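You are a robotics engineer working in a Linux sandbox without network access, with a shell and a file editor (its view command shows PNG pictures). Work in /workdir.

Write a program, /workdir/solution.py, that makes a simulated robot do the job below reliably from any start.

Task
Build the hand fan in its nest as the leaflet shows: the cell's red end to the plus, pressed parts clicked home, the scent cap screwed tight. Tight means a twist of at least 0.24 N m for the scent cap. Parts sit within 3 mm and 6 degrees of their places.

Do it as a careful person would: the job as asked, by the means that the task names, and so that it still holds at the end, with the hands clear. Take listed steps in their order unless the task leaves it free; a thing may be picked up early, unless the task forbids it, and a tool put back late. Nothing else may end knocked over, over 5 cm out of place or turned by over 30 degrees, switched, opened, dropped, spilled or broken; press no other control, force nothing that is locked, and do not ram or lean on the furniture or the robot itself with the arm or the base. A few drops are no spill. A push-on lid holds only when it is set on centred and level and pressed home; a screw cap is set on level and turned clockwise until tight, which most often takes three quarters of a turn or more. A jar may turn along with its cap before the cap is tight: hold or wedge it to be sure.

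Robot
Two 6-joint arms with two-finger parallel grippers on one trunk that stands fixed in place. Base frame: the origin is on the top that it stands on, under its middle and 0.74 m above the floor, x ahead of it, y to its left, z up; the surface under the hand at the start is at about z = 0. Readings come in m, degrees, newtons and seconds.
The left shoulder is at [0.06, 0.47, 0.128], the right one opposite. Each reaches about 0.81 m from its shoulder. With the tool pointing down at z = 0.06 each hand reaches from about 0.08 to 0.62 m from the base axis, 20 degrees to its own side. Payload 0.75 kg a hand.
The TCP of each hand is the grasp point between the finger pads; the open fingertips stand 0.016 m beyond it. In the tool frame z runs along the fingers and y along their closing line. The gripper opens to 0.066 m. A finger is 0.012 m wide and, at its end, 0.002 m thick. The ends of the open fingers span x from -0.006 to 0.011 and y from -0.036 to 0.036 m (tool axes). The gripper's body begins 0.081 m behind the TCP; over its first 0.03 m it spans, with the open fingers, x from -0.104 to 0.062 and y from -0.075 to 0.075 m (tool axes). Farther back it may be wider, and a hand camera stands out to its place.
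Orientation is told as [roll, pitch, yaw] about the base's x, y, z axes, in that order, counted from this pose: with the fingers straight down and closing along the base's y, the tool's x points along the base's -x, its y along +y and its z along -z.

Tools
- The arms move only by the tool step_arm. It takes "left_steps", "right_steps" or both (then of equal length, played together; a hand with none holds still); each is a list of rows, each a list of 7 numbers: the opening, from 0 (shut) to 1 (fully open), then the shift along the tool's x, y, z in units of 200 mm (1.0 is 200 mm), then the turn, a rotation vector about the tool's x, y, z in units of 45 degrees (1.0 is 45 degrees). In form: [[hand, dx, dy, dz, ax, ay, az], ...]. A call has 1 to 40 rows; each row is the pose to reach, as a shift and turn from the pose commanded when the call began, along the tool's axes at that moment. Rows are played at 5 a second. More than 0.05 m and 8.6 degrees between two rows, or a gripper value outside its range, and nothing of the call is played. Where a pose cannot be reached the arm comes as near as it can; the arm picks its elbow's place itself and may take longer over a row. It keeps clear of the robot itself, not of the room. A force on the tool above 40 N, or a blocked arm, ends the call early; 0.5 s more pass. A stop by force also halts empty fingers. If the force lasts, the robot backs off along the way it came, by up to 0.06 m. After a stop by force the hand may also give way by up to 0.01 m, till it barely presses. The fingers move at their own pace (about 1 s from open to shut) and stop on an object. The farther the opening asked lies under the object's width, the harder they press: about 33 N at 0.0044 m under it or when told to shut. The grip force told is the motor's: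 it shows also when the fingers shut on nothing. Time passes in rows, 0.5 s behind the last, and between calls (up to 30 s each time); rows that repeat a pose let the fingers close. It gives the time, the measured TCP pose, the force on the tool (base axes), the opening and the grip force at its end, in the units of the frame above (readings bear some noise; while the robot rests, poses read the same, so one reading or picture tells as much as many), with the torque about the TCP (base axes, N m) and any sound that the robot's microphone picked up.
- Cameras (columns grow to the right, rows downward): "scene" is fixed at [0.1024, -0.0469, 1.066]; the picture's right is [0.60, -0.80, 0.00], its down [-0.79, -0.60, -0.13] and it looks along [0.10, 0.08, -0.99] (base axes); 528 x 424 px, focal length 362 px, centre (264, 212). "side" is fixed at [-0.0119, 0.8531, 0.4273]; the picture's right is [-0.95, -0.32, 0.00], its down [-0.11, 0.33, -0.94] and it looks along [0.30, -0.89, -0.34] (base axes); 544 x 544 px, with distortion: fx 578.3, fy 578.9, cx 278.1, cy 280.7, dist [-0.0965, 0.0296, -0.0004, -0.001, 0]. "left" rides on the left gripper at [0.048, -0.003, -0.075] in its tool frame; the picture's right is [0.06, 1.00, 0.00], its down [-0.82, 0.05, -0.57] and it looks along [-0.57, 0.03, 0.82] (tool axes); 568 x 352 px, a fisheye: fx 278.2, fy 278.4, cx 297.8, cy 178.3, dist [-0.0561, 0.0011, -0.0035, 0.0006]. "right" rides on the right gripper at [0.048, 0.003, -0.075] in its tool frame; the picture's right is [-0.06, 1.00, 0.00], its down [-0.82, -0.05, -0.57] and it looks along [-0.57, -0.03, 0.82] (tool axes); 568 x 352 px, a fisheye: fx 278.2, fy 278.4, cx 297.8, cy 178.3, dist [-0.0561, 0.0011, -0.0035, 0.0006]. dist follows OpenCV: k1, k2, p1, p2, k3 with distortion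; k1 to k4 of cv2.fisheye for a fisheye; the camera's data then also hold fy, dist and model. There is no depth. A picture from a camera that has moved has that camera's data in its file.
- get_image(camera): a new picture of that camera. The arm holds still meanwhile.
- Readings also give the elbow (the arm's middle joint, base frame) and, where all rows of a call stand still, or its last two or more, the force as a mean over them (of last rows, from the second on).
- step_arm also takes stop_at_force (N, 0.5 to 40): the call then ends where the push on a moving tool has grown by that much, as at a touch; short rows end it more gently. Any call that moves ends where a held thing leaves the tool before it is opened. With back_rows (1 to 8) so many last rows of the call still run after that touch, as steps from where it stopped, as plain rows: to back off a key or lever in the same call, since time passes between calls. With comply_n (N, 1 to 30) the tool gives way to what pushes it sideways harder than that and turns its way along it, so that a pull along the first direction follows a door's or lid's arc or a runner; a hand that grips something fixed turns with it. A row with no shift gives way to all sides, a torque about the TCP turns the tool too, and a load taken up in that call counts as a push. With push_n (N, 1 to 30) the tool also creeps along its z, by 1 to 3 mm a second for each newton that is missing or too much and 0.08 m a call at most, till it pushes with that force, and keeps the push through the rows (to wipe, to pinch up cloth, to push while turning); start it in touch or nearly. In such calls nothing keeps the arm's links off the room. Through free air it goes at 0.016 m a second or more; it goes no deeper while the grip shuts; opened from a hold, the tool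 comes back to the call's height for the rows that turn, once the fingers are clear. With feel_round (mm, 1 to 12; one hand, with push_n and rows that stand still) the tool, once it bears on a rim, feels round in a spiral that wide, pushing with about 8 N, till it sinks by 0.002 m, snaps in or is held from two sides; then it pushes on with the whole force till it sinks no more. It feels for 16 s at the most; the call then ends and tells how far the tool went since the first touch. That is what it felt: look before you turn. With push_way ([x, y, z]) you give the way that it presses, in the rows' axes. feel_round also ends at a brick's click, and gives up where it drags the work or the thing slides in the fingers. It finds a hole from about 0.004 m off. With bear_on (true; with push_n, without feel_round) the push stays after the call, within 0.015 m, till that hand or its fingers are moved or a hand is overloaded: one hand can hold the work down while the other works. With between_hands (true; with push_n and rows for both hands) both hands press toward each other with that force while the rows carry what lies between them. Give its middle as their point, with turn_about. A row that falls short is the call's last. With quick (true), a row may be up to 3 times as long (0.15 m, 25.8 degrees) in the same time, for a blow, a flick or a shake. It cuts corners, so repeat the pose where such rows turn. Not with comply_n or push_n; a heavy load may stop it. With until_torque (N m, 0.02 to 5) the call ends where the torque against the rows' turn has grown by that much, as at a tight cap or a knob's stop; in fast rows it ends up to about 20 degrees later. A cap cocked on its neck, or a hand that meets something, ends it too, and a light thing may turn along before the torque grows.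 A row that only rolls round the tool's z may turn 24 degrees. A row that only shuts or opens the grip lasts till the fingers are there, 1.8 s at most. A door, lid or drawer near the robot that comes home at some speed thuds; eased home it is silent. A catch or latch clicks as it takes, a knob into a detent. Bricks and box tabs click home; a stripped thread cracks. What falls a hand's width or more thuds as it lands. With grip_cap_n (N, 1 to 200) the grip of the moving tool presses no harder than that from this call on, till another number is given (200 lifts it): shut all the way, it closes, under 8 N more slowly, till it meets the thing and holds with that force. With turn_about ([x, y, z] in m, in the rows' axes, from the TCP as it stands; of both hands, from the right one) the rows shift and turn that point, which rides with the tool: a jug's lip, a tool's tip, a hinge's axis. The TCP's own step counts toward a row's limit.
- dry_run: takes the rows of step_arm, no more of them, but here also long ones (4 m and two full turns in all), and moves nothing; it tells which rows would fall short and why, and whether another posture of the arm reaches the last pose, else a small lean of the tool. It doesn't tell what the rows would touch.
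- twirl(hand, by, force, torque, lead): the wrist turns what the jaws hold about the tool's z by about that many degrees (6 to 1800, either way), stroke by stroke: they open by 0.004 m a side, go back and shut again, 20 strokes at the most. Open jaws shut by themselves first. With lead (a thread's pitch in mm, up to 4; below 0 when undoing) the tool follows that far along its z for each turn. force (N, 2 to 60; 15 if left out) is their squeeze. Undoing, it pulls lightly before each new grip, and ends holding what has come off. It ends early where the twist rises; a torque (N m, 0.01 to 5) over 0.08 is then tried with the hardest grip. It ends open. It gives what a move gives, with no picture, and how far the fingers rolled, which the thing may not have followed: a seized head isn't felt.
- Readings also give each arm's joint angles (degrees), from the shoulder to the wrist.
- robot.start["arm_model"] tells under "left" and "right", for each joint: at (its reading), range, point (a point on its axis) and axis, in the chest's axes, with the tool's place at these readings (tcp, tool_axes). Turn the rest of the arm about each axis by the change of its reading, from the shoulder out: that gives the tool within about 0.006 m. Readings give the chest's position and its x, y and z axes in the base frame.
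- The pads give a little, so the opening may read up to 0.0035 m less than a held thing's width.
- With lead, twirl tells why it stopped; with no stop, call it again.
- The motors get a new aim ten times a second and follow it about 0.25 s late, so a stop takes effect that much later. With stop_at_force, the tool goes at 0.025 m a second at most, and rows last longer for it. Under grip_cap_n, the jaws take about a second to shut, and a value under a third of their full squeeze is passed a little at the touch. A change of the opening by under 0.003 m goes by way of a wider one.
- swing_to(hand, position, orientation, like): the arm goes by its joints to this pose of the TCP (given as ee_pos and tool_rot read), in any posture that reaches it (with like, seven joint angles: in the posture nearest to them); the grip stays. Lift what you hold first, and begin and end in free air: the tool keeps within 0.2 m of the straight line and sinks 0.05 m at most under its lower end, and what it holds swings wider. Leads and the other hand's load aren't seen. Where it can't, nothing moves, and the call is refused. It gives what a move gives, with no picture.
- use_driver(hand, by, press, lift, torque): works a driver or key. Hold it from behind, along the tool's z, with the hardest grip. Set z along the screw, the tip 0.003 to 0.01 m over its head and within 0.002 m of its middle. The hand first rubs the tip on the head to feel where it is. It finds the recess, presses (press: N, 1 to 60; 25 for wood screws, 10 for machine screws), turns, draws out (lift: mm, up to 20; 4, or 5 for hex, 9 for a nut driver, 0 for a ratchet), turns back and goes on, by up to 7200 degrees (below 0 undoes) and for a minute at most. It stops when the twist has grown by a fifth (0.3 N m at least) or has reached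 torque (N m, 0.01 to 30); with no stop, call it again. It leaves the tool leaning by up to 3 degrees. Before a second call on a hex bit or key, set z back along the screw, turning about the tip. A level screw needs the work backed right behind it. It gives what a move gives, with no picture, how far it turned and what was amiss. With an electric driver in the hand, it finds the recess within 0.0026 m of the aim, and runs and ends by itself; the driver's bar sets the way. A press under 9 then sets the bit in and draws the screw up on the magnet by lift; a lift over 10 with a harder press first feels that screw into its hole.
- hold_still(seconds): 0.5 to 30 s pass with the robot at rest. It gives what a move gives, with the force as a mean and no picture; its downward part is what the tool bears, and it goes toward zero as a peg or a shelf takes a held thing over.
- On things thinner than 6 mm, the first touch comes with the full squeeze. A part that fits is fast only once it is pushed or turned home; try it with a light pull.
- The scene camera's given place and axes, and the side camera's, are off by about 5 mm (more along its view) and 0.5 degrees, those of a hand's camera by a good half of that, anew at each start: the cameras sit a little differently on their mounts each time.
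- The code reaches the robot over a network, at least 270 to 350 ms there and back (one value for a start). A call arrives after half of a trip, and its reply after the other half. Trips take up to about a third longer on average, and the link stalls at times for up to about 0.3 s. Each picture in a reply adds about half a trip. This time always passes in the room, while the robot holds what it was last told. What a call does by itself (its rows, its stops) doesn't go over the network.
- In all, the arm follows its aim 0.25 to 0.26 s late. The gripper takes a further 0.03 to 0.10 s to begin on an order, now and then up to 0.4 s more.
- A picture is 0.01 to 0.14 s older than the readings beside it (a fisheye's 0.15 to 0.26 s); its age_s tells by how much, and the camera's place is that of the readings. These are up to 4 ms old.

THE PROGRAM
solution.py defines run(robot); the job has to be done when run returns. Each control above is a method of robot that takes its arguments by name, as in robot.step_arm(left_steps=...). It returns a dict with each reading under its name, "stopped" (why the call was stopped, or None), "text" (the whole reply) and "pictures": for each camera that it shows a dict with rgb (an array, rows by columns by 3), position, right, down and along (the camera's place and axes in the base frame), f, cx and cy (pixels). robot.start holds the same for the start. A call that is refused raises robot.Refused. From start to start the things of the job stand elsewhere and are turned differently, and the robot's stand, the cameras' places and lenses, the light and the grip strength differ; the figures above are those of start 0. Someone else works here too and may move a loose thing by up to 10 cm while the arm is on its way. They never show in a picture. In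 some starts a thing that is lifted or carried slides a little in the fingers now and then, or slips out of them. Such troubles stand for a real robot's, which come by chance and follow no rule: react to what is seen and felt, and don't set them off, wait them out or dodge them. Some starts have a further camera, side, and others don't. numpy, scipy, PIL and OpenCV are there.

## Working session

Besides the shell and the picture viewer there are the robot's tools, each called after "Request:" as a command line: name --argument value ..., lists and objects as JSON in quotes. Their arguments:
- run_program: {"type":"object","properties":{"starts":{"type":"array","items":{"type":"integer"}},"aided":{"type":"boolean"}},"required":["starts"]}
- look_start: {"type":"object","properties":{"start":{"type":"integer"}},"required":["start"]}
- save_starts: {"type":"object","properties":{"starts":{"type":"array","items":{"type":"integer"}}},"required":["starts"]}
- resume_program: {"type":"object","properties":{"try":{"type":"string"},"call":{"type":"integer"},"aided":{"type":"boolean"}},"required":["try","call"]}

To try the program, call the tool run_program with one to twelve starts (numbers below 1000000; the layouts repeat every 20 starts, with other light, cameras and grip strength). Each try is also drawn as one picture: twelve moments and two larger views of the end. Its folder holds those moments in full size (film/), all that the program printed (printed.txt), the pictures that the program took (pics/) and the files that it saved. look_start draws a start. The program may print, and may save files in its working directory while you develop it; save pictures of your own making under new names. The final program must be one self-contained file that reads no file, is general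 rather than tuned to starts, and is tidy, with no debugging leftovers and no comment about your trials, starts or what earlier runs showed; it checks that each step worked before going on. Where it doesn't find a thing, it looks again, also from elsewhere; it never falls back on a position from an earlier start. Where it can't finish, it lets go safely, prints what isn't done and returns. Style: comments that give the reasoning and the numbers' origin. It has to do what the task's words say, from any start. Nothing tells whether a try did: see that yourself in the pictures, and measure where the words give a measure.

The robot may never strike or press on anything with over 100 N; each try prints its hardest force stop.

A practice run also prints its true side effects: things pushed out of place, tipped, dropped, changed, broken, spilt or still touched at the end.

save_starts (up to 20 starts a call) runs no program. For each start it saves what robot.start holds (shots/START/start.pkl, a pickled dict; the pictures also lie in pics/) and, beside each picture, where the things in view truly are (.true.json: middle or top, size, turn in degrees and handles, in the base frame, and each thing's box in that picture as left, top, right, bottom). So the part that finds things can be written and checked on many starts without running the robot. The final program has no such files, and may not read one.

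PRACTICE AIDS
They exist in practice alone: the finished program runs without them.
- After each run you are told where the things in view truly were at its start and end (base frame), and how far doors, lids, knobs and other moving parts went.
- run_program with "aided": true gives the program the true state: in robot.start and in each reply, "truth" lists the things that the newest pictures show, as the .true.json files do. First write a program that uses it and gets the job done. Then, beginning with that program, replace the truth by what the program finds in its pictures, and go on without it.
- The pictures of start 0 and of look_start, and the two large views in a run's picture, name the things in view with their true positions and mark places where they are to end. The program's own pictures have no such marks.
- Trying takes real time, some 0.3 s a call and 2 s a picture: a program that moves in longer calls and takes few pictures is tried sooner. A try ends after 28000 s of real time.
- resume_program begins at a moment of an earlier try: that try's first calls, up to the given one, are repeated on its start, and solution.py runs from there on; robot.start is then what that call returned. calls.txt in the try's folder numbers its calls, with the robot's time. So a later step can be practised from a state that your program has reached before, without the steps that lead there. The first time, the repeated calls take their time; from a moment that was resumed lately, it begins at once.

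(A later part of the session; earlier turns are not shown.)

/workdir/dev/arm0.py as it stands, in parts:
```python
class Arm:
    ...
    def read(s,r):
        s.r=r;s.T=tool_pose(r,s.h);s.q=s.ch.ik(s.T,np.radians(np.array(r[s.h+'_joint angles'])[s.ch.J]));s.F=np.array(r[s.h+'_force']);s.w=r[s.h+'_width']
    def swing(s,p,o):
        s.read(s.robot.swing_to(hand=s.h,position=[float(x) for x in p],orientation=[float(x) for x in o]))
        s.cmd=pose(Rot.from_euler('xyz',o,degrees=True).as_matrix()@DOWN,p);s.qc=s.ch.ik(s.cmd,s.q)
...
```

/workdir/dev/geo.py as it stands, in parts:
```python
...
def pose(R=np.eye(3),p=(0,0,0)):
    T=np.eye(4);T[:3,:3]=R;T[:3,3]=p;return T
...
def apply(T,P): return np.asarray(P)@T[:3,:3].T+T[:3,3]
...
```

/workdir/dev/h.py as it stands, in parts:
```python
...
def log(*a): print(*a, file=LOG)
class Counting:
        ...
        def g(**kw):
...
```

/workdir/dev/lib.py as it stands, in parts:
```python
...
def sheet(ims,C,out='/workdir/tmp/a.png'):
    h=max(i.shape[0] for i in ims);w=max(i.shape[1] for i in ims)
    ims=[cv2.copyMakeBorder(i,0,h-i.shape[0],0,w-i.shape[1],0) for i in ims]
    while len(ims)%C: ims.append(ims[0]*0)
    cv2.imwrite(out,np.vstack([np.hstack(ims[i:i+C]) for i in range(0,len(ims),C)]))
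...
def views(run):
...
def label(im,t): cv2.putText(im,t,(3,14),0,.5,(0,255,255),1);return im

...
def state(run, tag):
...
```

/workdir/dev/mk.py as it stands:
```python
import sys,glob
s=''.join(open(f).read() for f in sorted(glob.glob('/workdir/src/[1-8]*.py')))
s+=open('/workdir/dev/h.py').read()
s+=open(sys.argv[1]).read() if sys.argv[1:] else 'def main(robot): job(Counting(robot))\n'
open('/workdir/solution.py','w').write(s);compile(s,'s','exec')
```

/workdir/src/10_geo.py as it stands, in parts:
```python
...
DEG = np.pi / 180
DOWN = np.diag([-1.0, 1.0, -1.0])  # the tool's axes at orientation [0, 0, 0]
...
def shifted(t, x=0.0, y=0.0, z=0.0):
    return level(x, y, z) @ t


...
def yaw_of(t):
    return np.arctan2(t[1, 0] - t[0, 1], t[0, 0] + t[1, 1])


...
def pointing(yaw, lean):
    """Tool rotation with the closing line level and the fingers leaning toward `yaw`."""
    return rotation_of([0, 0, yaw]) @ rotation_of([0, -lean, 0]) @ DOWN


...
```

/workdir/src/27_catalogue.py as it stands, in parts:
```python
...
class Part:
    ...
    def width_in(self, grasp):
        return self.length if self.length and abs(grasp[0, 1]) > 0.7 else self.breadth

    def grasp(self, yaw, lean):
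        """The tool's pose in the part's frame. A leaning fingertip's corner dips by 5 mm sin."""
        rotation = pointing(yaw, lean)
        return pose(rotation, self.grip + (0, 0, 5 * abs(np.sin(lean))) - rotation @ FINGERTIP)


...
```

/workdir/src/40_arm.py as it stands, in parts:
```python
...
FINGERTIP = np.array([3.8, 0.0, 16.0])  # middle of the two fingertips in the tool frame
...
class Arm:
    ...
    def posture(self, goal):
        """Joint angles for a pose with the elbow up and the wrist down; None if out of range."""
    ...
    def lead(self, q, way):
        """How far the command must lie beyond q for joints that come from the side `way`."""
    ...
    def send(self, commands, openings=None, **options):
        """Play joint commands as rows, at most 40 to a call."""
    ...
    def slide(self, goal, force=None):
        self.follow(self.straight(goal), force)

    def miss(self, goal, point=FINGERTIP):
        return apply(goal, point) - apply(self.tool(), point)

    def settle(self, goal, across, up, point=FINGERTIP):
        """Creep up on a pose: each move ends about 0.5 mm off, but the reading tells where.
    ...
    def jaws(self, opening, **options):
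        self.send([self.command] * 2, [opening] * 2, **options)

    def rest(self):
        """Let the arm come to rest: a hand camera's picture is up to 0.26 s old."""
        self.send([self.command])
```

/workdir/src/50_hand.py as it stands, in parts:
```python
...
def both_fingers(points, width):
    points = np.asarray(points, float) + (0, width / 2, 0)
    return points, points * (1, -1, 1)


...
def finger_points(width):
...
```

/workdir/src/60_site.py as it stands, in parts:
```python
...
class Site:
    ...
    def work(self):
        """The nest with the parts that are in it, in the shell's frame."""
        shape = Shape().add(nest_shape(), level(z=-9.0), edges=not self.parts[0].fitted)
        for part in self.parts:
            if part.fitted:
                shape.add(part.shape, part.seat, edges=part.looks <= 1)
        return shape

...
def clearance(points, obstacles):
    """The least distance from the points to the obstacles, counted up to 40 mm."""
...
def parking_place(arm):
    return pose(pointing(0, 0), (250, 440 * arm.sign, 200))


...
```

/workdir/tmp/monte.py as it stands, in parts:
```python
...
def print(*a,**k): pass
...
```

```bash
cd /workdir; awk '/checkpoint done2/{f=1} f' runs/058_start133/notes.txt | grep -v "merit\|mark\|found [^p]" | cut -c1-190 | head -60
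```

```text
== checkpoint done2 call 225
  plan 4.928464786538741 2.2877297161254098
## power key right False lean 10 [260.  60.   0.]
  v45 r power key sup 0.88 n 83 [ 2.75 -0.3   0.49  0.17 -0.1   0.51]
  v46 r power key sup 0.84 n 89 [-0.08  0.25  0.04 -0.17 -0.04 -0.1 ]
  miss [-2.06 -1.49 -8.31] width 0.0 20.2
      ~ 253 None [ 0.48 -1.38  0.71] [-1.3 -2.3 -2.9] [ 0.   -0.07  0.    0.02 -0.12  0.08]
!! fitting the power key the fingers did not close on it   None
   found power key (array([424.89, -29.1 ]), 0)
  closer [424.89 -29.1    6.  ] sup 0.63 [428.84 -26.84   5.71] tilt 52 
  plan 5.384228734621706 2.2877297161254098
## power key right False lean 10 [200.   0.   0.]
  v64 r power key sup 0.93 n 71 [ 0.71  1.04  4.6   1.18  0.97 -2.3 ]
  v65 r power key sup 0.88 n 80 [-0.41  0.1   0.11 -0.13 -2.29  0.13]
  miss [-0.96 -0.23 -0.55] width 0.3 17.3
      ~ 331 None [1.27 0.58 1.07] [1.7 1.8 1.2] [-0.15  0.03  0.01 -0.07  0.13  0.08]
!! fitting the power key the fingers did not close on it   None
   found power key (array([429.92, -25.55]), 3)
  closer [425.14 -26.29   8.78] sup 0.69 [435.05 -23.32   8.02] tilt 56 
  plan 8.874114289234836 2.2877297161254098
## power key left False lean 30 [260. 120.   0.]
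  v83 l power key sup 0.77 n 82 [ 1.29  1.85 -0.35  0.72  0.48 -0.03]
  v84 l power key sup 0.97 n 68 [ 0.27 -0.62  1.17  0.13 -0.05 -0.12]
  miss [ 0.24  3.72 -2.93] width 0.1 22.7
      ~ 405 None [-0.01  0.42  0.04] [-3.7  6.6  1.6] [-0.13  0.11  0.01  0.14  0.02  0.18]
!! fitting the power key the fingers did not close on it   None
   found power key (array([439.76, -24.83]), -1)
  closer [436.01 -21.64   8.91] sup 0.69 [435.9  -24.51   4.82] tilt 34 
  plan 7.250567002255248 2.2877297161254098
## power key right False lean 10 [200.   0.   0.]
  v102 r power key sup 0.65 n 92 [ 1.91 -0.39  2.28  0.28  0.26 -0.01]
  v103 r power key sup 0.58 n 90 [0.02 0.04 0.27 1.25 0.3  0.01]
  miss [ 1.4  -0.75 -0.01] width 13.700000000000001 23.2
  down 0.9181552660928922
  plan 2.2877328995419974 2.2877297161254098
## power key left True lean 10 [396.61  39.83  25.5 ]
  v104 l power key sup 0.37 n 83 [-1.86  7.18  0.71 -0.15  0.04  0.03]
      ~ 488 0 [-0.67 -1.92 -3.9 ] [ 0.7  1.  -4.8] [-0.19  0.04  0.08  0.04  0.23  0.13]
!! fitting the power key it is no longer where it was   None
   found power key None
  closer [200.   0.   6.] sup 0.62 [202.65   6.48   3.84] tilt 15 
  plan 2.28776895712606 2.2877297161254098
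## power key left True lean 10 [396.61  39.83  25.5 ]
  v122 l power key sup 0.44 n 84 [ 0.46  0.72 -0.11 -0.11  0.   -0.26]
      ~ 494 0 [-0.44 -1.24  0.95] [ 0.5  0.8 -2.6] [-0.24  0.11 -0.21  0.14 -0.02  0.19]
!! fitting the power key it is no longer where it was   None
   found power key (array([200.47,   1.46]), 0)
  closer [200.47   1.46   6.  ] sup 0.63 [201.95   4.74   2.42] tilt 16 
  plan 2.289088166165909 2.2877297161254098
## power key left True lean 10 [396.61  39.83  25.5 ]
  v140 l power key sup 0.52 n 82 [ 0.94  1.12 -0.33 -0.05 -0.06 -0.02]
      ~ 555 0 [-0.04 -2.75  1.86] [-0.1  0.1 -3.5] [-0.08  0.12 -0.14  0.12 -0.15  0.18]
!! fitting the power key it is no longer where it was   None
   found power key (array([200.8 ,  -2.01]), 0)
  closer [200.8   -2.01   6.  ] sup 0.65 [201.17   7.88   3.95] tilt 24 
  plan 2.321922662782248 2.2877297161254098
## power key left False lean 10 [170. 300.   0.]
  v158 l power key sup 0.38 n 92 [ 2.21 -3.37 -3.25  0.07  0.87 -0.04]
      ~ 616 0 [ 0.45 -0.23  1.85] [ 0.9 -0.2 -4.6] [ 0.08  0.12 -0.19  0.12  0.11  0.19]
!! fitting the power key it is no longer where it was   None
```

```bash
cd /workdir; cat > tmp/v.py <<'EOF'
exec(open('/workdir/dev/lib.py').read())
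V=views(sys.argv[1]); ims=[label(V[int(i)].rgb[...,::-1].copy(),f'{i} {V[int(i)].name} call {V[int(i)].call}') for i in sys.argv[2:]]
sheet(ims,2)
for i in sys.argv[2:]: v=V[int(i)]; print(i,v.call,v.side,np.degrees(v.q),apply(v.tool,FINGERTIP),v.width)
EOF
python3 tmp/v.py 058_start135 53 54 56 57; sed -n 292,314p runs/058_start135/calls.txt | tr '\n' '|'; echo; grep -h "^  miss" runs/05[248]*/notes.txt | tr -d '[]' | awk '{d=sqrt($2*$2+$3*$3+$4*$4); n++; if(d>2)a++; if(d>3)b++; if(d>5){c++; print}} END{print n,a,b,c}'; ls dev; sed -n 1,40p dev/exp_grip.py
```

```text
53 285 left [69.92 18.53 98.28 -0.58 54.88 11.  ] [211.38  43.25  47.32] 13.5
54 288 left [65.01 43.98 54.06  0.69 73.54  5.6 ] [296.07 -61.14  50.01] 13.5
56 310 left [65.51 44.14 51.88  0.73 75.91  6.01] [291.55 -63.6   59.7 ] 14.8
57 317 left [ 22.87 -23.6  119.64  11.48 107.68  25.28] [179.31 375.78 202.29] 15.7
292 382.4 s step_arm|293 383.4 s step_arm|294 384.3 s step_arm|295 385.3 s step_arm|296 386.3 s step_arm|297 387.3 s step_arm|298 388.3 s step_arm|299 389.3 s step_arm|300 390.2 s step_arm|301 391.2 s step_arm|302 392.2 s step_arm|303 393.2 s step_arm|304 394.2 s step_arm|305 395.2 s step_arm|306 401.2 s step_arm|307 402.4 s step_arm|308 403.6 s step_arm|309 404.5 s step_arm|310 404.8 s get_image|311 406.0 s step_arm|312 407.4 s step_arm|313 408.4 s step_arm|314 412.9 s step_arm|
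  miss -2.06 -1.49 -8.31 width 0.0 20.2
  miss -0.36  2.33 -5.6  width 28.5 22.8
610 83 17 2
arm0.py
ed.py
edge.py
exp.py
exp_board.py
exp_cap.py
exp_cap2.py
exp_drop.py
exp_drop2.py
exp_grip.py
exp_hand.py
exp_pole.py
exp_settle.py
exp_settle2.py
exp_settle3.py
exp_small.py
exp_steps.py
exp_t.py
final.py
geo.py
h.py
lib.py
mk.py
def rel(arm):
    arm.robot.get_image(camera=arm.side); d={t['name']:t['yaw'] for t in arm.robot.last}
    return "grille %s rel %s"%(d.get('back grille'), (d.get('scent cap',np.nan)-d.get('back grille',np.nan))%360)
def main(robot):
    site,_=load(robot,'/workdir/runs/039_start41/state_capped.pkl'); cap=site.parts[-1]
    turner, grasp, helper, yaw, roll = face_to_face(site, cap)
    park(site, helper)
    turner.opening = cap.width + 11
    travel(site, turner, shifted(site.work_place() @ cap.seat @ grasp, z=22))
    place = see_work(site, turner, look(turner)) @ cap.seat
    def at(angle): return place @ level(yaw=angle * DEG) @ grasp
    turner.slide(at(0)); turner.slide(at(20))
    friction = (stroke(turner, at, Arm.slide))
    log("friction",friction); friction=friction.mean()
    away = hold_grille(site, helper, yaw, roll)
    global CAP_GRIP
    for g,mode in [(24,'slow')]*4+[(24,'quick')]*4+[(27,'slow')]*2+[(27,'quick')]*3+[(200,'slow')]*3+[(200,'quick')]*6:
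        CAP_GRIP=g
        regrip(turner, cap, at, -20, 20)
        if mode=='slow': tw=stroke(turner, at, lambda a,goal:a.slide(goal,0.5))-friction
        else:
            path=[turner.q]
            for a in (np.linspace(20,-20,7)[1:] if mode=='fast' else (0,-20)): path.append(turner.near(at(a),path[-1]))
            if mode=='fast': turner.follow(path[1:],0.5)
            else:
                sp=turner.spaced; turner.spaced=lambda c:c; turner.follow(path[1:]+path[-1:],0.5,quick=True); del turner.spaced
            tw=np.array([twist_on(turner)-friction]*2)
        log("grip",g,mode,turner.squeeze,"%.2f"%tw[1:].mean(),turner.heard,rel(turner))
```

View /workdir/tmp/a.png

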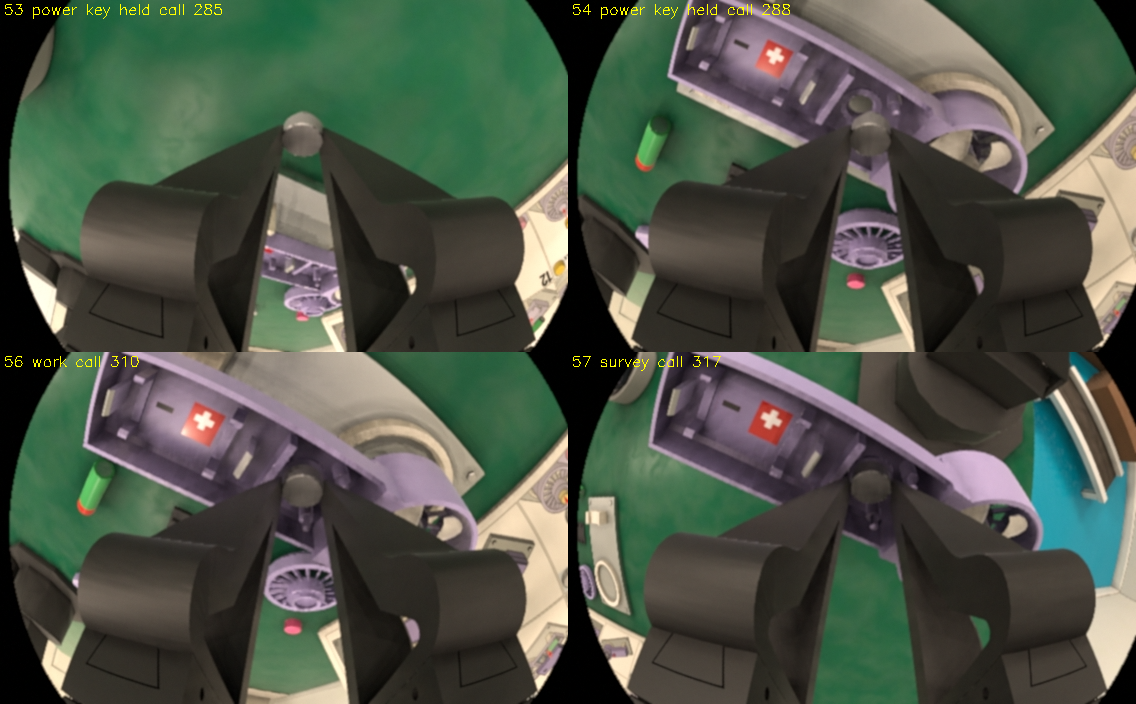

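```bash
cd /workdir; cat > tmp/room.py <<'EOF'
exec(open('/workdir/dev/lib.py').read())
def dense(width):
    sections = ((16, -2.0, 9.5, 0, 2.2), (-15, -13, 15, 3, 15.3))
    c=np.array([[(x,y,z) for x in np.linspace(x0,x1,14) for y in (y0,y1)] for z,x0,x1,y0,y1 in sections])
    return np.vstack(both_fingers(np.linspace(c[0],c[1],32).reshape(-1,3),width))
site=state('058_start135','done-1')
for k,p in enumerate(site.parts):
    for j,q in enumerate(site.parts): q.fitted=j<k
    obs=[(site.work(),np.eye(4))]
    for lean in (0,10,20) if 'key' in p.name else (10,):
        row=[]
        for yaw in (np.radians(range(0,360,10)) if 'key' in p.name else p.grip_yaws):
            tool=p.seat@p.grasp(yaw,lean*DEG); w=p.width_in(p.grasp(yaw,0))
            m=next((e for e in np.arange(0,20,.5) if clearance(apply(tool,dense(w+e)),obs)<0),20)
            row.append('%d:%g(%.1f)'%(yaw/DEG+.5,m,clearance(apply(shifted(tool,z=p.entry/2),finger_points(w+8)),obs)))
        print(p.name,lean,' '.join(row))
for r in sorted(glob.glob('/workdir/runs/058*')):
    V=views(os.path.basename(r)); print(r[-3:],[(next(p.name for p,f in zip(site.parts,v.fitted) if not f)[-3:],round(yaw_of(v.tool@pose(DOWN))/DEG),round(v.width,1)) for v in V if v.name=='seated'])
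EOF
python3 tmp/room.py
```

```text
front shell 10 0:20(21.2) 180:20(19.6)
motor 10 0:16(4.9) 20:16(4.9) 40:16(4.9) 60:16(4.9) 80:16(4.9) 100:16(4.9) 120:16(4.9) 140:16(4.9) 160:16(4.9) 180:16(4.9) 200:16(4.9) 220:16(4.9) 240:16(4.9) 260:16(4.9) 280:16(4.9) 300:16(4.9) 320:16(4.9) 340:16(4.9)
five-blade impeller 10 0:20(14.2) 20:20(14.2) 40:20(14.2) 60:20(14.2) 80:20(14.2) 100:20(14.2) 120:20(14.2) 140:20(14.2) 160:20(14.2) 180:20(14.2) 200:20(14.2) 220:20(14.2) 240:20(14.2) 260:20(14.2) 280:20(14.2) 300:20(14.2) 320:20(14.2) 340:20(14.2)
power key 0 0:0(0.4) 10:0(-0.9) 20:0(-0.5) 30:0(-0.5) 40:0(-0.5) 50:0(-0.5) 60:0(-0.5) 70:0(-0.6) 80:0(-0.5) 90:0(-0.5) 100:0(-0.5) 110:0(-1.1) 120:0(-0.5) 130:0(-0.5) 140:0(-0.5) 150:0(-0.5) 160:0(-0.5) 170:0(-0.7) 180:0(0.5) 190:0(-0.7) 200:0(-0.5) 210:0(-0.5) 220:0(-0.5) 230:0(-0.5) 240:0(-0.5) 250:0(-1.1) 260:0(-0.5) 270:0(-0.5) 280:0(-0.5) 290:0(-0.6) 300:0(-0.5) 310:0(-0.5) 320:0(-0.5) 330:0(-0.5) 340:0(-0.5) 350:0(-0.9)
power key 10 0:11(1.2) 10:0(-0.6) 20:0(-0.4) 30:0(-0.6) 40:0(-0.6) 50:0(-0.6) 60:0(-0.6) 70:0(-1.0) 80:0(-0.6) 90:0(-0.6) 100:0(-0.6) 110:0(-0.6) 120:0(-0.7) 130:0(0.2) 140:0(-0.4) 150:0(0.4) 160:0(-0.6) 170:0(-1.0) 180:0(0.6) 190:0(-1.0) 200:0(-0.6) 210:0(0.4) 220:0(-0.4) 230:0(0.2) 240:0(-0.7) 250:0(-0.6) 260:0(-0.6) 270:0(-0.6) 280:0(-0.6) 290:0(-1.0) 300:0(-0.6) 310:0(-0.6) 320:0(-0.6) 330:0(-0.6) 340:0(-0.4) 350:0(-0.6)
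power key 20 0:10(2.0) 10:1(0.2) 20:0(-0.7) 30:0(-0.6) 40:0(-0.9) 50:0(-0.7) 60:0(-0.7) 70:0(-1.1) 80:0(-0.7) 90:0(-0.6) 100:1(-0.7) 110:0(-0.6) 120:0(-0.9) 130:0(-0.5) 140:0(-1.0) 150:0(0.3) 160:0(-0.7) 170:0(-0.9) 180:0(0.1) 190:0(-0.9) 200:0(-0.7) 210:0(0.3) 220:0(-1.0) 230:0(-0.5) 240:0(-0.9) 250:0(-0.6) 260:1(-0.7) 270:0(-0.6) 280:0(-0.7) 290:0(-1.1) 300:0(-0.7) 310:0(-0.7) 320:0(-0.9) 330:0(-0.6) 340:0(-0.7) 350:1(0.2)
speed board 10 0:20(5.4) 90:17.5(5.1) 180:20(3.6) 270:17.5(5.1)
short cell 10 0:12(3.7) 180:12(3.7) 90:0(0.8) 270:0(0.8)
handle cover 10 0:20(6.6) 180:20(6.6)
speed wheel 10 0:20(7.7) 20:20(7.7) 40:20(7.7) 60:20(7.7) 80:20(7.7) 100:20(7.7) 120:20(7.7) 140:20(7.7) 160:20(7.7) 180:20(7.7) 200:20(7.7) 220:20(7.7) 240:20(7.7) 260:20(7.7) 280:20(7.7) 300:20(7.7) 320:20(7.7) 340:20(7.7)
back grille 10 0:20(12.0) 20:20(12.0) 40:20(12.0) 60:20(12.0) 80:20(12.0) 100:20(12.0) 120:20(12.0) 140:20(12.0) 160:20(12.0) 180:20(12.0) 200:20(12.0) 220:20(12.0) 240:20(12.0) 260:20(12.0) 280:20(12.0) 300:20(12.0) 320:20(12.0) 340:20(12.0)
scent pad 10 0:20(3.9) 20:20(3.9) 40:20(3.9) 60:20(3.9) 80:20(3.9) 100:20(3.9) 120:20(3.9) 140:20(3.9) 160:20(3.9) 180:20(3.9) 200:20(3.9) 220:20(3.9) 240:20(3.9) 260:20(3.9) 280:20(3.9) 300:20(3.9) 320:20(3.9) 340:20(3.9)
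scent cap 10 0:20(9.5) 20:20(9.5) 40:20(9.5) 60:20(9.5) 80:20(9.5) 100:20(9.5) 120:20(9.5) 140:20(9.5) 160:20(9.5) 180:20(9.5) 200:20(9.5) 220:20(9.5) 240:20(9.5) 260:20(9.5) 280:20(9.5) 300:20(9.5) 320:20(9.5) 340:20(9.5)
132 [('ell', 1, 49.1), ('ler', -58, 30.5), ('key', -1, 21.7), ('ard', 90, 20.2), ('ard', 89, 20.2), ('pad', 60, 23.8)]
133 [('ell', 0, 48.8)]
134 [('ell', 0, 49.0), ('ler', -59, 30.7), ('key', 1, 21.4), ('ard', 0, 20.2), ('pad', -61, 24.0)]
135 [('ell', -1, 48.8), ('ler', -14, 30.7)]
136 [('ell', 0, 49.5), ('ler', 39, 30.4), ('key', 0, 21.6), ('ard', 90, 19.9), ('pad', 40, 23.4)]
137 [('ell', 0, 48.6), ('ler', -92, 30.5), ('key', 0, 22.5), ('ard', 90, 19.9), ('pad', -61, 23.5)]
138 [('ell', -1, 48.9), ('key', 0, 22.3), ('ard', 0, 19.9), ('pad', 59, 23.7)]
139 [('ell', 0, 49.0), ('ler', -59, 30.4), ('key', 1, 21.7), ('ard', -88, 20.1), ('pad', -60, 23.5)]
140 [('ell', 0, 49.1), ('ell', 0, 49.1), ('ell', 0, 49.1), ('ell', 180, 48.9), ('ler', -61, 30.7), ('key', 1, 21.8), ('ard', 90, 20.0), ('pad', 39, 24.5)]
141 [('ell', 0, 49.0), ('ler', -111, 30.2), ('key', 0, 22.1), ('ard', -89, 20.0), ('pad', -40, 23.5)]
142 [('ell', 2, 49.3), ('ler', -60, 30.4), ('key', 0, 21.7), ('ard', -89, 20.0), ('pad', -60, 23.9)]
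143 [('ell', -1, 49.2), ('key', 0, 21.7), ('ard', 1, 19.9), ('pad', 40, 23.5)]
```

```bash
cd /workdir; head -30 dev/exp_settle3.py; cat > dev/exp_jump.py <<'EOF'
def main(robot):
    robot=Counting(robot); site=Site(robot); rng=np.random.default_rng(1)
    for arm in site.arms: arm.swing(arm.posture(parking_place(arm)))
    for arm,xy in ((site.arms[1],(420,-40)),(site.arms[0],(300,150))):
        R={}
        for n in range(48):
            mode=('plain','relax','slow')[n%3]
            goal=pose(pointing(-arm.sign*40*DEG,10*DEG),(xy[0],xy[1],90))
            arm.opening=31.
            if n==0: arm.swing(arm.posture(shifted(goal,z=30)))
            up=1 if (n//3)%2 else -1
            arm.slide(shifted(goal,*rng.normal(0,2,2),8*up)); arm.slide(goal); arm.settle(goal,0.9,0.7)
            m0=arm.miss(goal); held=np.degrees(arm.command-arm.q-arm.lead(arm.q,0)); q0=arm.q.copy()
            if mode=='relax': arm.send([arm.q+arm.lead(arm.q,0)])
            else: arm.rest()
            m1=arm.miss(goal)
            if mode=='slow': arm.send([arm.command]*9,list(np.linspace(27.5,0,9)),grip_cap_n=25)
            else: arm.jaws(0.,grip_cap_n=25)
            m2=arm.miss(goal); dq=np.degrees(arm.q-q0); arm.jaws(22.); m3=arm.miss(goal)
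            log(arm.side[0],mode,up,'pre',m0-m1,'close',m1-m2,'open',m2-m3,'held',held,'dq',dq)
            R.setdefault(mode,[]).append([np.linalg.norm(m0-m1),np.linalg.norm(m1-m2),np.linalg.norm(m2-m3)])
        for k,v in R.items(): print(arm.side,k,'mean',np.mean(v,0),'max',np.max(v,0))
        arm.swing(arm.posture(parking_place(arm)))
EOF
python3 dev/mk.py dev/exp_jump.py
```

```text
def follow2(self, path, extra, ramp, hold, scale):
    before, command = self.q, self.command - self.bearing
    self.bearing = np.zeros(6)
    q = path[-1]; moves = np.abs(q - before) > 0.04 * DEG; way = np.sign(q - before) * moves
    command = np.where(moves, q + self.lead(q, way * scale) + extra, command)
    self.send(self.spaced(list(np.linspace(self.command, command, ramp + 1)[1:]) + [command] * hold))
    if scale == 1 and not extra.any(): self.learn(q - self.q, way, np.abs(self.q - before))
def main(robot):
    site,_=load(robot,'/workdir/runs/029_start60/state_done9.pkl'); cap=site.parts[-1]; arm=site.arms[1]
    _,grasp,target,_=plan(site,cap); rng=np.random.default_rng(0)
    def at(a,x=0): return shifted(target,x=x,z=30)@level(yaw=a*DEG)@grasp
    travel(site,arm,at(0))
    V={'plain':(0,1,0,1),'int':(.6,1,0,1),'int ramp':(.6,4,0,1),'int soft':(.6,1,0,.7),'int soft ramp':(.6,4,0,.7)}; R={k:[] for k in V}
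    for k in range(14):
        a=rng.choice([60,45,0,-30]); off=rng.normal(size=3)*[3,3,0]+[0,0,10]; x=rng.choice([0,0,-60])
        for name,(gain,ramp,hold,scale) in V.items():
            g=at(a,x); arm.slide(shifted(g,*off)); arm.slide(g); extra=np.zeros(6); last=np.zeros(6); worst=0
            for i in range(10):
                m=arm.miss(g); worst=max(worst,abs(m[2])*(i>0))
                if np.hypot(*m[:2])<.5 and abs(m[2])<.8: break
                q=arm.near(g); want=q-arm.q
                extra=np.where(want*last>0,extra+gain*want,0); last=want
                follow2(arm,[q],extra,ramp,hold,scale)
            else: i=10
            R[name].append((i,worst,arm.q[2]/DEG))
    for name,r in R.items():
        r=np.array(r); log(name,'tries',r[:,0].astype(int),r[:,0].mean(),'worst',r[:,1].round(1))
    log(r[:,2])
```

Request:
run_program --starts '[133]' --aided true

```text
start 133: the program ran to its end; ended at 1105 s after 808 calls; force stops 0; side effects: none; picture: runs/059_start133/film.png
truly, at the start (base frame, m): front shell middle [0.34, 0.445, 0.017], turned -99.0 degrees; power key middle [0.433, -0.028, 0.006], turned -40.0 degrees; speed board middle [0.344, 0.295, 0.014], turned 111.0 degrees; scent pad middle [0.211, -0.083, 0.005], turned -122.0 degrees; motor middle [0.191, 0.221, 0.014], turned 98.0 degrees; five-blade impeller middle [0.421, 0.15, 0.008], turned 124.0 degrees; short cell middle [0.248, 0.016, 0.009], turned -131.0 degrees; handle cover middle [0.461, -0.115, 0.01], turned -111.0 degrees; speed wheel middle [0.272, -0.12, 0.006], turned -18.0 degrees; back grille middle [0.285, -0.311, 0.015], turned 42.0 degrees; scent cap middle [0.398, -0.266, 0.007], turned -73.0 degrees; short cell rest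 middle [0.37, -0.075, 0.004], turned 0.0 degrees; hand fan leaflet middle [0.639, 0.04, 0.133], turned -90.0 degrees; three-blade propeller middle [0.434, -0.369, 0.01], turned -70.0 degrees; speed knob middle [0.33, -0.4, 0.007], turned -90.0 degrees
truly, at the end (base frame, m): front shell middle [0.34, 0.445, 0.017], turned -99.0 degrees; power key middle [0.433, -0.028, 0.006], turned -40.0 degrees; speed board middle [0.344, 0.295, 0.014], turned 111.0 degrees; scent pad middle [0.211, -0.083, 0.005], turned -122.0 degrees; motor middle [0.191, 0.221, 0.014], turned 98.0 degrees; five-blade impeller middle [0.421, 0.15, 0.008], turned 124.0 degrees; short cell middle [0.248, 0.016, 0.009], turned -131.0 degrees; handle cover middle [0.461, -0.115, 0.01], turned -111.0 degrees; speed wheel middle [0.272, -0.12, 0.006], turned -18.0 degrees; back grille middle [0.285, -0.311, 0.015], turned 42.0 degrees; scent cap middle [0.398, -0.266, 0.007], turned -73.0 degrees; battery lid middle [0.325, -0.485, 0.009], turned -88.0 degrees; speed knob middle [0.33, -0.4, 0.007], turned -90.0 degrees; long cell middle [0.305, -0.595, 0.013], turned -90.0 degrees; long cell middle [0.345, -0.595, 0.013], turned -90.0 degrees; long cell rest middle [0.325, -0.595, 0.004], turned -90.0 degrees
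right plain mean [0.81 1.39 0.74] max [3.41 4.17 2.03]
right relax mean [1.1  1.18 0.6 ] max [2.66 2.75 1.84]
right slow mean [0.45 1.75 0.64] max [1.4  3.76 1.39]
left plain mean [0.58 1.27 0.69] max [1.47 2.9  1.58]
left relax mean [0.59 0.6  0.47] max [2.1  1.48 1.  ]
left slow mean [0.51 1.58 0.62] max [1.48 2.8  1.27]
```

```bash
cd /workdir; grep "^r" runs/059_start133/notes.txt | sed 's/  */ /g' | head -36
```

```text
r plain -1 pre [0.12 0.02 0.21] close [-0.28 -0.49 0.09] open [ 0.01 -0.67 0.1 ] held [-0.38 -0.82 0.68 0.02 -0.18 -0.16] dq [-0.02 -0.3 0.5 -0. -0.4 -0. ]
r relax -1 pre [1.17 1.94 1.4 ] close [ 0.44 -0.99 0.09] open [-0.32 0.86 0.2 ] held [-0.29 1.05 -0.8 -0.09 0.52 0.16] dq [ 0. -0. -0.23 -0.18 -0.19 0.03]
r slow -1 pre [ 0.1 -0. -0. ] close [ 0.94 -0.36 -0.51] open [-0.22 -0.42 0.21] held [-0.24 1.1 -0.83 -0.05 0.4 -0.21] dq [-0.2 0.13 -0.14 0.27 0.02 -0.24]
r plain 1 pre [-0.1 0.09 0.19] close [-0.47 -0.25 1. ] open [-0.29 -0.19 0.1 ] held [ 0.16 -0.99 0.62 -0.03 -0.15 0.16] dq [ 0.02 -0.38 0.46 0.03 -0.33 0.01]
r relax 1 pre [-0.46 -1.06 -0.8 ] close [0.46 0.22 0.31] open [-0.54 0.87 0.29] held [-0.11 0.76 0.52 -0.23 -0.04 0.33] dq [-0.02 0.01 0.05 -0.08 0.11 0.05]
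r slow 1 pre [ 0.22 0.12 -0.1 ] close [-0.79 -0.58 -0.9 ] open [0.32 0.44 0.09] held [-0.25 0.91 -0.6 -0.04 0.38 -0.33] dq [-0.02 0.15 -0.12 0.11 0.29 -0.08]
r plain -1 pre [ 0.15 0.15 -0.2 ] close [0.89 1.29 0.49] open [-0.32 -0.99 -0.79] held [ 0.27 0.92 -0.59 -0.14 0.26 -0.16] dq [-0. 0.28 -0.53 0.04 0.09 -0.31]
r relax -1 pre [-0.44 -0.44 0.6 ] close [0.29 1.49 1.7 ] open [0.11 0.21 0.09] held [-0.23 -1. 0.66 -0.05 -0.18 0.23] dq [-0.01 0.03 -0.5 0.24 0.39 0. ]
r slow -1 pre [ 0.1 0.1 -0. ] close [ 0.61 0.6 -0.41] open [-0.32 0.34 -0.09] held [ 0.24 0.99 -0.79 -0.02 0.29 0.21] dq [ 0.01 0.26 -0.39 -0.05 0.14 0.11]
r plain 1 pre [-0. -0.2 -0.2] close [ 0.21 0.13 -0.9 ] open [-1.91 -0.63 0.3 ] held [-0.24 -0.84 0.34 0.01 0. 0.08] dq [-0.03 -0.05 0.32 0.03 -0.4 -0.02]
r relax 1 pre [-0.53 -0.53 0.4 ] close [0.52 0.72 0.69] open [-0.33 -0.33 0.2 ] held [ 0.18 0.78 -0.33 0.11 0.05 -0.27] dq [ 0.01 0.02 -0.24 0.01 0.25 -0. ]
r slow 1 pre [ 0.1 -0.1 0.3] close [ 0.21 -0.08 0.6 ] open [0.09 0.02 0.3 ] held [-0.28 -0.92 0.51 0.08 -0.24 -0.2 ] dq [-0.03 -0.1 0.01 -0.02 -0. -0.01]
r plain -1 pre [ 0. -0.19 0.1 ] close [ 0.02 -0.08 -0. ] open [ 0.21 -0.06 0.29] held [-0.22 -1.05 0.78 0.05 -0.26 -0.07] dq [-0.02 -0.18 0.31 -0.01 -0.28 -0. ]
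r relax -1 pre [ 0.43 0.95 -0.61] close [0.95 0.11 0.3 ] open [0.11 0.31 0.1 ] held [ 0.15 0.97 0.25 -0.01 -0.04 -0.1 ] dq [-0.01 0.08 -0.04 -0.09 -0.43 0.01]
r slow -1 pre [0.32 0.32 0.8 ] close [0.77 0.07 2.7 ] open [ 0.17 -0.22 0.5 ] held [-0.13 -0.71 -0.68 -0.02 0.39 0.22] dq [-0.06 -0.23 -0.22 -0.01 0.05 -0.04]
r plain 1 pre [-0.65 2.06 0.09] close [-0.32 -0.12 -0.11] open [-0.11 -0.01 -0.09] held [ 0.28 0.71 -0.05 0.05 -0.42 0.26] dq [ 0.21 0.04 -0.04 -0.03 -0.2 0.21]
r relax 1 pre [0.84 0.67 0.09] close [-0.95 -0.67 1.01] open [ 1.29 1.32 -0.01] held [-0.2 0.96 0.5 -0.04 0.1 -0.17] dq [ 0.01 -0.01 -0.21 0. 0.27 0. ]
r slow 1 pre [0.31 0.41 1.3 ] close [0.49 0.28 0.3 ] open [-0.67 -0.67 -0. ] held [ 0.28 0.78 -0.67 -0.08 0.21 0.25] dq [ 0. 0.22 -0.69 -0.06 0.5 0.05]
r plain -1 pre [-0.44 0.2 -0.9 ] close [-1.01 -0.79 -2.3 ] open [ 0.44 0.44 -0. ] held [-0.25 0.72 0.71 0.08 -0.2 -0.04] dq [ 0. 0.27 0.08 0.2 0.2 -0.02]
r relax -1 pre [0.41 0.23 0.71] close [-0.21 -0.33 -0.4 ] open [ 0. -0.1 0.1] held [-0.26 -0.76 -0.57 -0.11 0.22 -0.01] dq [-0.02 -0.03 0. -0.01 -0.01 -0.01]
r slow -1 pre [-0. -0.1 0.1] close [-0.25 -0.43 0.6 ] open [ 0.1 -0.1 0.3] held [-0.21 -0.71 0.43 -0.03 -0.19 0.22] dq [-0.02 -0.38 0.57 0.01 -0.43 -0.01]
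r plain 1 pre [-0.1 -0.1 0. ] close [-0.19 -0.83 0. ] open [0.02 0.21 0.3 ] held [ 0.14 -0.79 0.35 -0.04 0.06 0.37] dq [-0. -0.11 0.17 -0.1 0.06 -0.03]
r relax 1 pre [-0.65 -0.85 -0.89] close [0.11 1.51 2.3 ] open [0.1 0. 0.1] held [-0.24 -0.79 0.4 -0.01 -0.01 0.11] dq [-0. -0.03 -0.22 0.25 0.22 0.01]
r slow 1 pre [0.21 0.09 0.49] close [0.91 1.03 3.5 ] open [ 0.01 -0.1 0.39] held [-0.22 -0.96 -0.41 -0.02 0.19 -0.27] dq [-0. -0.32 -0.13 -0.04 -0.2 -0.05]
r plain -1 pre [0.11 0.11 0.3 ] close [1.39 1.16 0.59] open [-0.64 -0.69 -0. ] held [-0.17 0.99 -0.49 -0.05 0.1 -0.19] dq [-0. 0.09 -0.29 -0.09 -0.19 0.01]
r relax -1 pre [ 0.44 0.55 -0.01] close [-0.11 -0.21 0.2 ] open [-0.75 0.37 0.1 ] held [-0.2 0.84 0.49 0.05 -0.12 -0.14] dq [-0. -0.02 0.02 -0.01 -0.14 0. ]
r slow -1 pre [-0.23 0.42 -0.1 ] close [ 0.18 0.33 -1.9 ] open [-0.42 0.22 -0.21] held [ 0.04 0.77 0.42 0.04 -0.16 -0.09] dq [ 0.02 0.39 -0.34 0.08 0.16 -0.1 ]
r plain 1 pre [-0.41 -0.23 -1.29] close [-0.83 -0.28 -2.69] open [ 0.44 0.54 -0. ] held [ 0.1 0.88 0.35 0.1 -0.06 0.03] dq [ 0.03 0.43 -0.07 0.1 0.28 0.01]
r relax 1 pre [-0.65 0.65 -0.19] close [ 0.87 0.24 -0.12] open [0.22 0.31 0.1 ] held [ 0.19 0.96 -0.22 -0.07 0.03 0.15] dq [-0.01 -0.02 0.11 0.13 -0.36 -0.02]
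r slow 1 pre [-0.02 -0.02 -0.7 ] close [-1.27 -0.34 -1.09] open [ 0.42 0.53 -0.01] held [ 0.11 0.69 0.55 -0.02 -0.11 0.06] dq [ 0.03 0.16 0.02 0.14 0.22 -0. ]
r plain -1 pre [-0.01 -0.01 -0.09] close [ 0.96 0.87 -0.11] open [-0.11 -0.55 -0.19] held [ 0.08 0.92 -0.32 -0.08 -0. 0.12] dq [-0. 0.07 -0.05 -0.04 -0.3 0. ]
r relax -1 pre [-0.43 -0.53 0.5 ] close [0.67 1.51 0.29] open [0.36 0.43 0.1 ] held [ 0.14 -0.97 -0.02 -0.03 -0.25 0.18] dq [ 0.02 -0.06 -0.02 0.07 -0.21 -0. ]
r slow -1 pre [ 0.19 0.19 -0.2 ] close [0.38 1.57 0.2 ] open [ 0.44 0.43 -0. ] held [ 0.19 0.9 -0.17 -0.04 -0.17 0.22] dq [ 0. 0.25 -0.43 0.18 -0.02 0.02]
r plain 1 pre [1.25 1.03 3. ] close [-0.09 -0.09 0.3 ] open [-0.3 0.29 0.29] held [ 0.15 -1.05 0.52 -0.04 -0.3 0.21] dq [ 0.01 -0.35 0.06 -0.11 -0.38 0.02]
r relax 1 pre [ 0.39 -0.11 1.1 ] close [0.44 1.16 2.2 ] open [-0.13 -0.65 -0.3 ] held [-0.2 -0.97 -0.49 -0.02 -0.07 -0.05] dq [-0.01 0.04 -0.7 0.03 0.46 -0.02]
r slow 1 pre [-0.19 -0.09 0.2 ] close [-0.27 0.04 -0.69] open [-0.01 0.09 0.5 ] held [ 0.22 -0.97 0.5 0.14 -0.22 0.12] dq [ 0.04 -0.19 0.44 -0.03 -0.4 0.13]
```

```bash
cd /workdir; cat > dev/exp_jump.py <<'EOF'
def main(robot):
    robot=Counting(robot); site=Site(robot); rng=np.random.default_rng(1)
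    for arm in site.arms: arm.swing(arm.posture(parking_place(arm)))
    for arm,xy in ((site.arms[1],(420,-40)),(site.arms[0],(350,50))):
        R={}
        goal=pose(pointing(-arm.sign*40*DEG,10*DEG),(xy[0],xy[1],90)); arm.swing(arm.posture(shifted(goal,z=30)))
        for n in range(120):
            mode=(1,0.5,0,-0.3)[n%4]
            arm.opening=31.
            arm.slide(shifted(goal,*rng.normal(0,1,2),8)); arm.slide(goal); arm.settle(goal,0.9,0.7)
            m0=arm.miss(goal); centre=arm.q+arm.lead(arm.q,0)
            arm.send([centre+mode*(arm.command-centre)]*2,[0.]*2,grip_cap_n=25)
            m1=arm.miss(goal)
            R.setdefault(mode,[]).append([np.linalg.norm(m0-m1),np.hypot(*m1[:2]),abs(m1[2]),arm.width])
        for k,v in R.items(): print(arm.side,k,'mean',np.mean(v,0),'max',np.max(v,0))
        print(np.degrees(arm.q), np.degrees(arm.learnt).T)
        arm.send([arm.q+arm.lead(arm.q,0)]); q0=arm.q.copy(); p0=apply(arm.tool(),FINGERTIP)
        for kind in ['rest']*6+['hold']*3+['open','shut']*6+['rest']*3+['long']*3:
            if kind=='rest': arm.rest()
            elif kind=='hold': arm.read(robot.hold_still(seconds=2))
            elif kind=='long': arm.send([arm.command]*10)
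            else: arm.jaws(31.*(kind=='open'))
            log(arm.side[0],kind,np.degrees(arm.q-q0),apply(arm.tool(),FINGERTIP)-p0,arm.force)
        arm.swing(arm.posture(parking_place(arm)))
EOF
python3 dev/mk.py dev/exp_jump.py
```

```text
(no output)
```

Request:
run_program --starts '[133]' --aided true

```text
start 133: the program ran to its end; ended at 2058 s after 1681 calls; force stops 0; side effects: none; picture: runs/060_start133/film.png
truly, at the start (base frame, m): front shell middle [0.34, 0.445, 0.017], turned -99.0 degrees; power key middle [0.433, -0.028, 0.006], turned -40.0 degrees; speed board middle [0.344, 0.295, 0.014], turned 111.0 degrees; scent pad middle [0.211, -0.083, 0.005], turned -122.0 degrees; motor middle [0.191, 0.221, 0.014], turned 98.0 degrees; five-blade impeller middle [0.421, 0.15, 0.008], turned 124.0 degrees; short cell middle [0.248, 0.016, 0.009], turned -131.0 degrees; handle cover middle [0.461, -0.115, 0.01], turned -111.0 degrees; speed wheel middle [0.272, -0.12, 0.006], turned -18.0 degrees; back grille middle [0.285, -0.311, 0.015], turned 42.0 degrees; scent cap middle [0.398, -0.266, 0.007], turned -73.0 degrees; short cell rest middle [0.37, -0.075, 0.004], turned 0.0 degrees; hand fan leaflet middle [0.639, 0.04, 0.133], turned -90.0 degrees; three-blade propeller middle [0.434, -0.369, 0.01], turned -70.0 degrees; speed knob middle [0.33, -0.4, 0.007], turned -90.0 degrees
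truly, at the end (base frame, m): front shell middle [0.34, 0.445, 0.017], turned -99.0 degrees; power key middle [0.433, -0.028, 0.006], turned -40.0 degrees; speed board middle [0.344, 0.295, 0.014], turned 111.0 degrees; scent pad middle [0.211, -0.083, 0.005], turned -122.0 degrees; motor middle [0.191, 0.221, 0.014], turned 98.0 degrees; five-blade impeller middle [0.421, 0.15, 0.008], turned 124.0 degrees; short cell middle [0.248, 0.016, 0.009], turned -131.0 degrees; handle cover middle [0.461, -0.115, 0.01], turned -111.0 degrees; speed wheel middle [0.272, -0.12, 0.006], turned -18.0 degrees; back grille middle [0.285, -0.311, 0.015], turned 42.0 degrees; scent cap middle [0.398, -0.266, 0.007], turned -73.0 degrees; battery lid middle [0.325, -0.485, 0.009], turned -88.0 degrees; speed knob middle [0.33, -0.4, 0.007], turned -90.0 degrees; long cell middle [0.305, -0.595, 0.013], turned -90.0 degrees; long cell middle [0.345, -0.595, 0.013], turned -90.0 degrees; long cell rest middle [0.325, -0.595, 0.004], turned -90.0 degrees
right 1 mean [1.61 1.05 1.22 0.08] max [4.08 2.72 3.39 0.4 ]
right 0.5 mean [1.29 1.   0.9  0.5 ] max [3.64 2.66 4.09 4.7 ]
right 0 mean [1.16 0.96 1.18 0.76] max [3.24 1.73 3.79 4.8 ]
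right -0.3 mean [1.36 0.86 1.35 0.64] max [5.26 2.21 6.   4.9 ]
[50.67 37.56 60.92 -1.99 71.78 11.31] [[ 0.   -0.26  0.42 -0.   -0.31  0.05]
 [-0.21  0.15  0.08 -0.97 -0.38 -0.45]]
left 1 mean [1.34 0.9  1.23 0.05] max [3.67 1.99 4.29 0.3 ]
left 0.5 mean [0.88 0.86 0.69 0.86] max [1.93 2.21 1.81 6.1 ]
left 0 mean [0.95 0.78 0.69 0.81] max [2.33 1.98 1.99 4.5 ]
left -0.3 mean [0.9  1.04 0.74 1.11] max [3.03 3.1  3.   4.8 ]
[56.42 26.88 79.18 -3.17 63.9  17.4 ] [[ 0.1  -0.11  0.12 -0.02 -0.26  0.1 ]
 [-0.    0.15  0.09 -0.66 -0.04 -0.27]]
```

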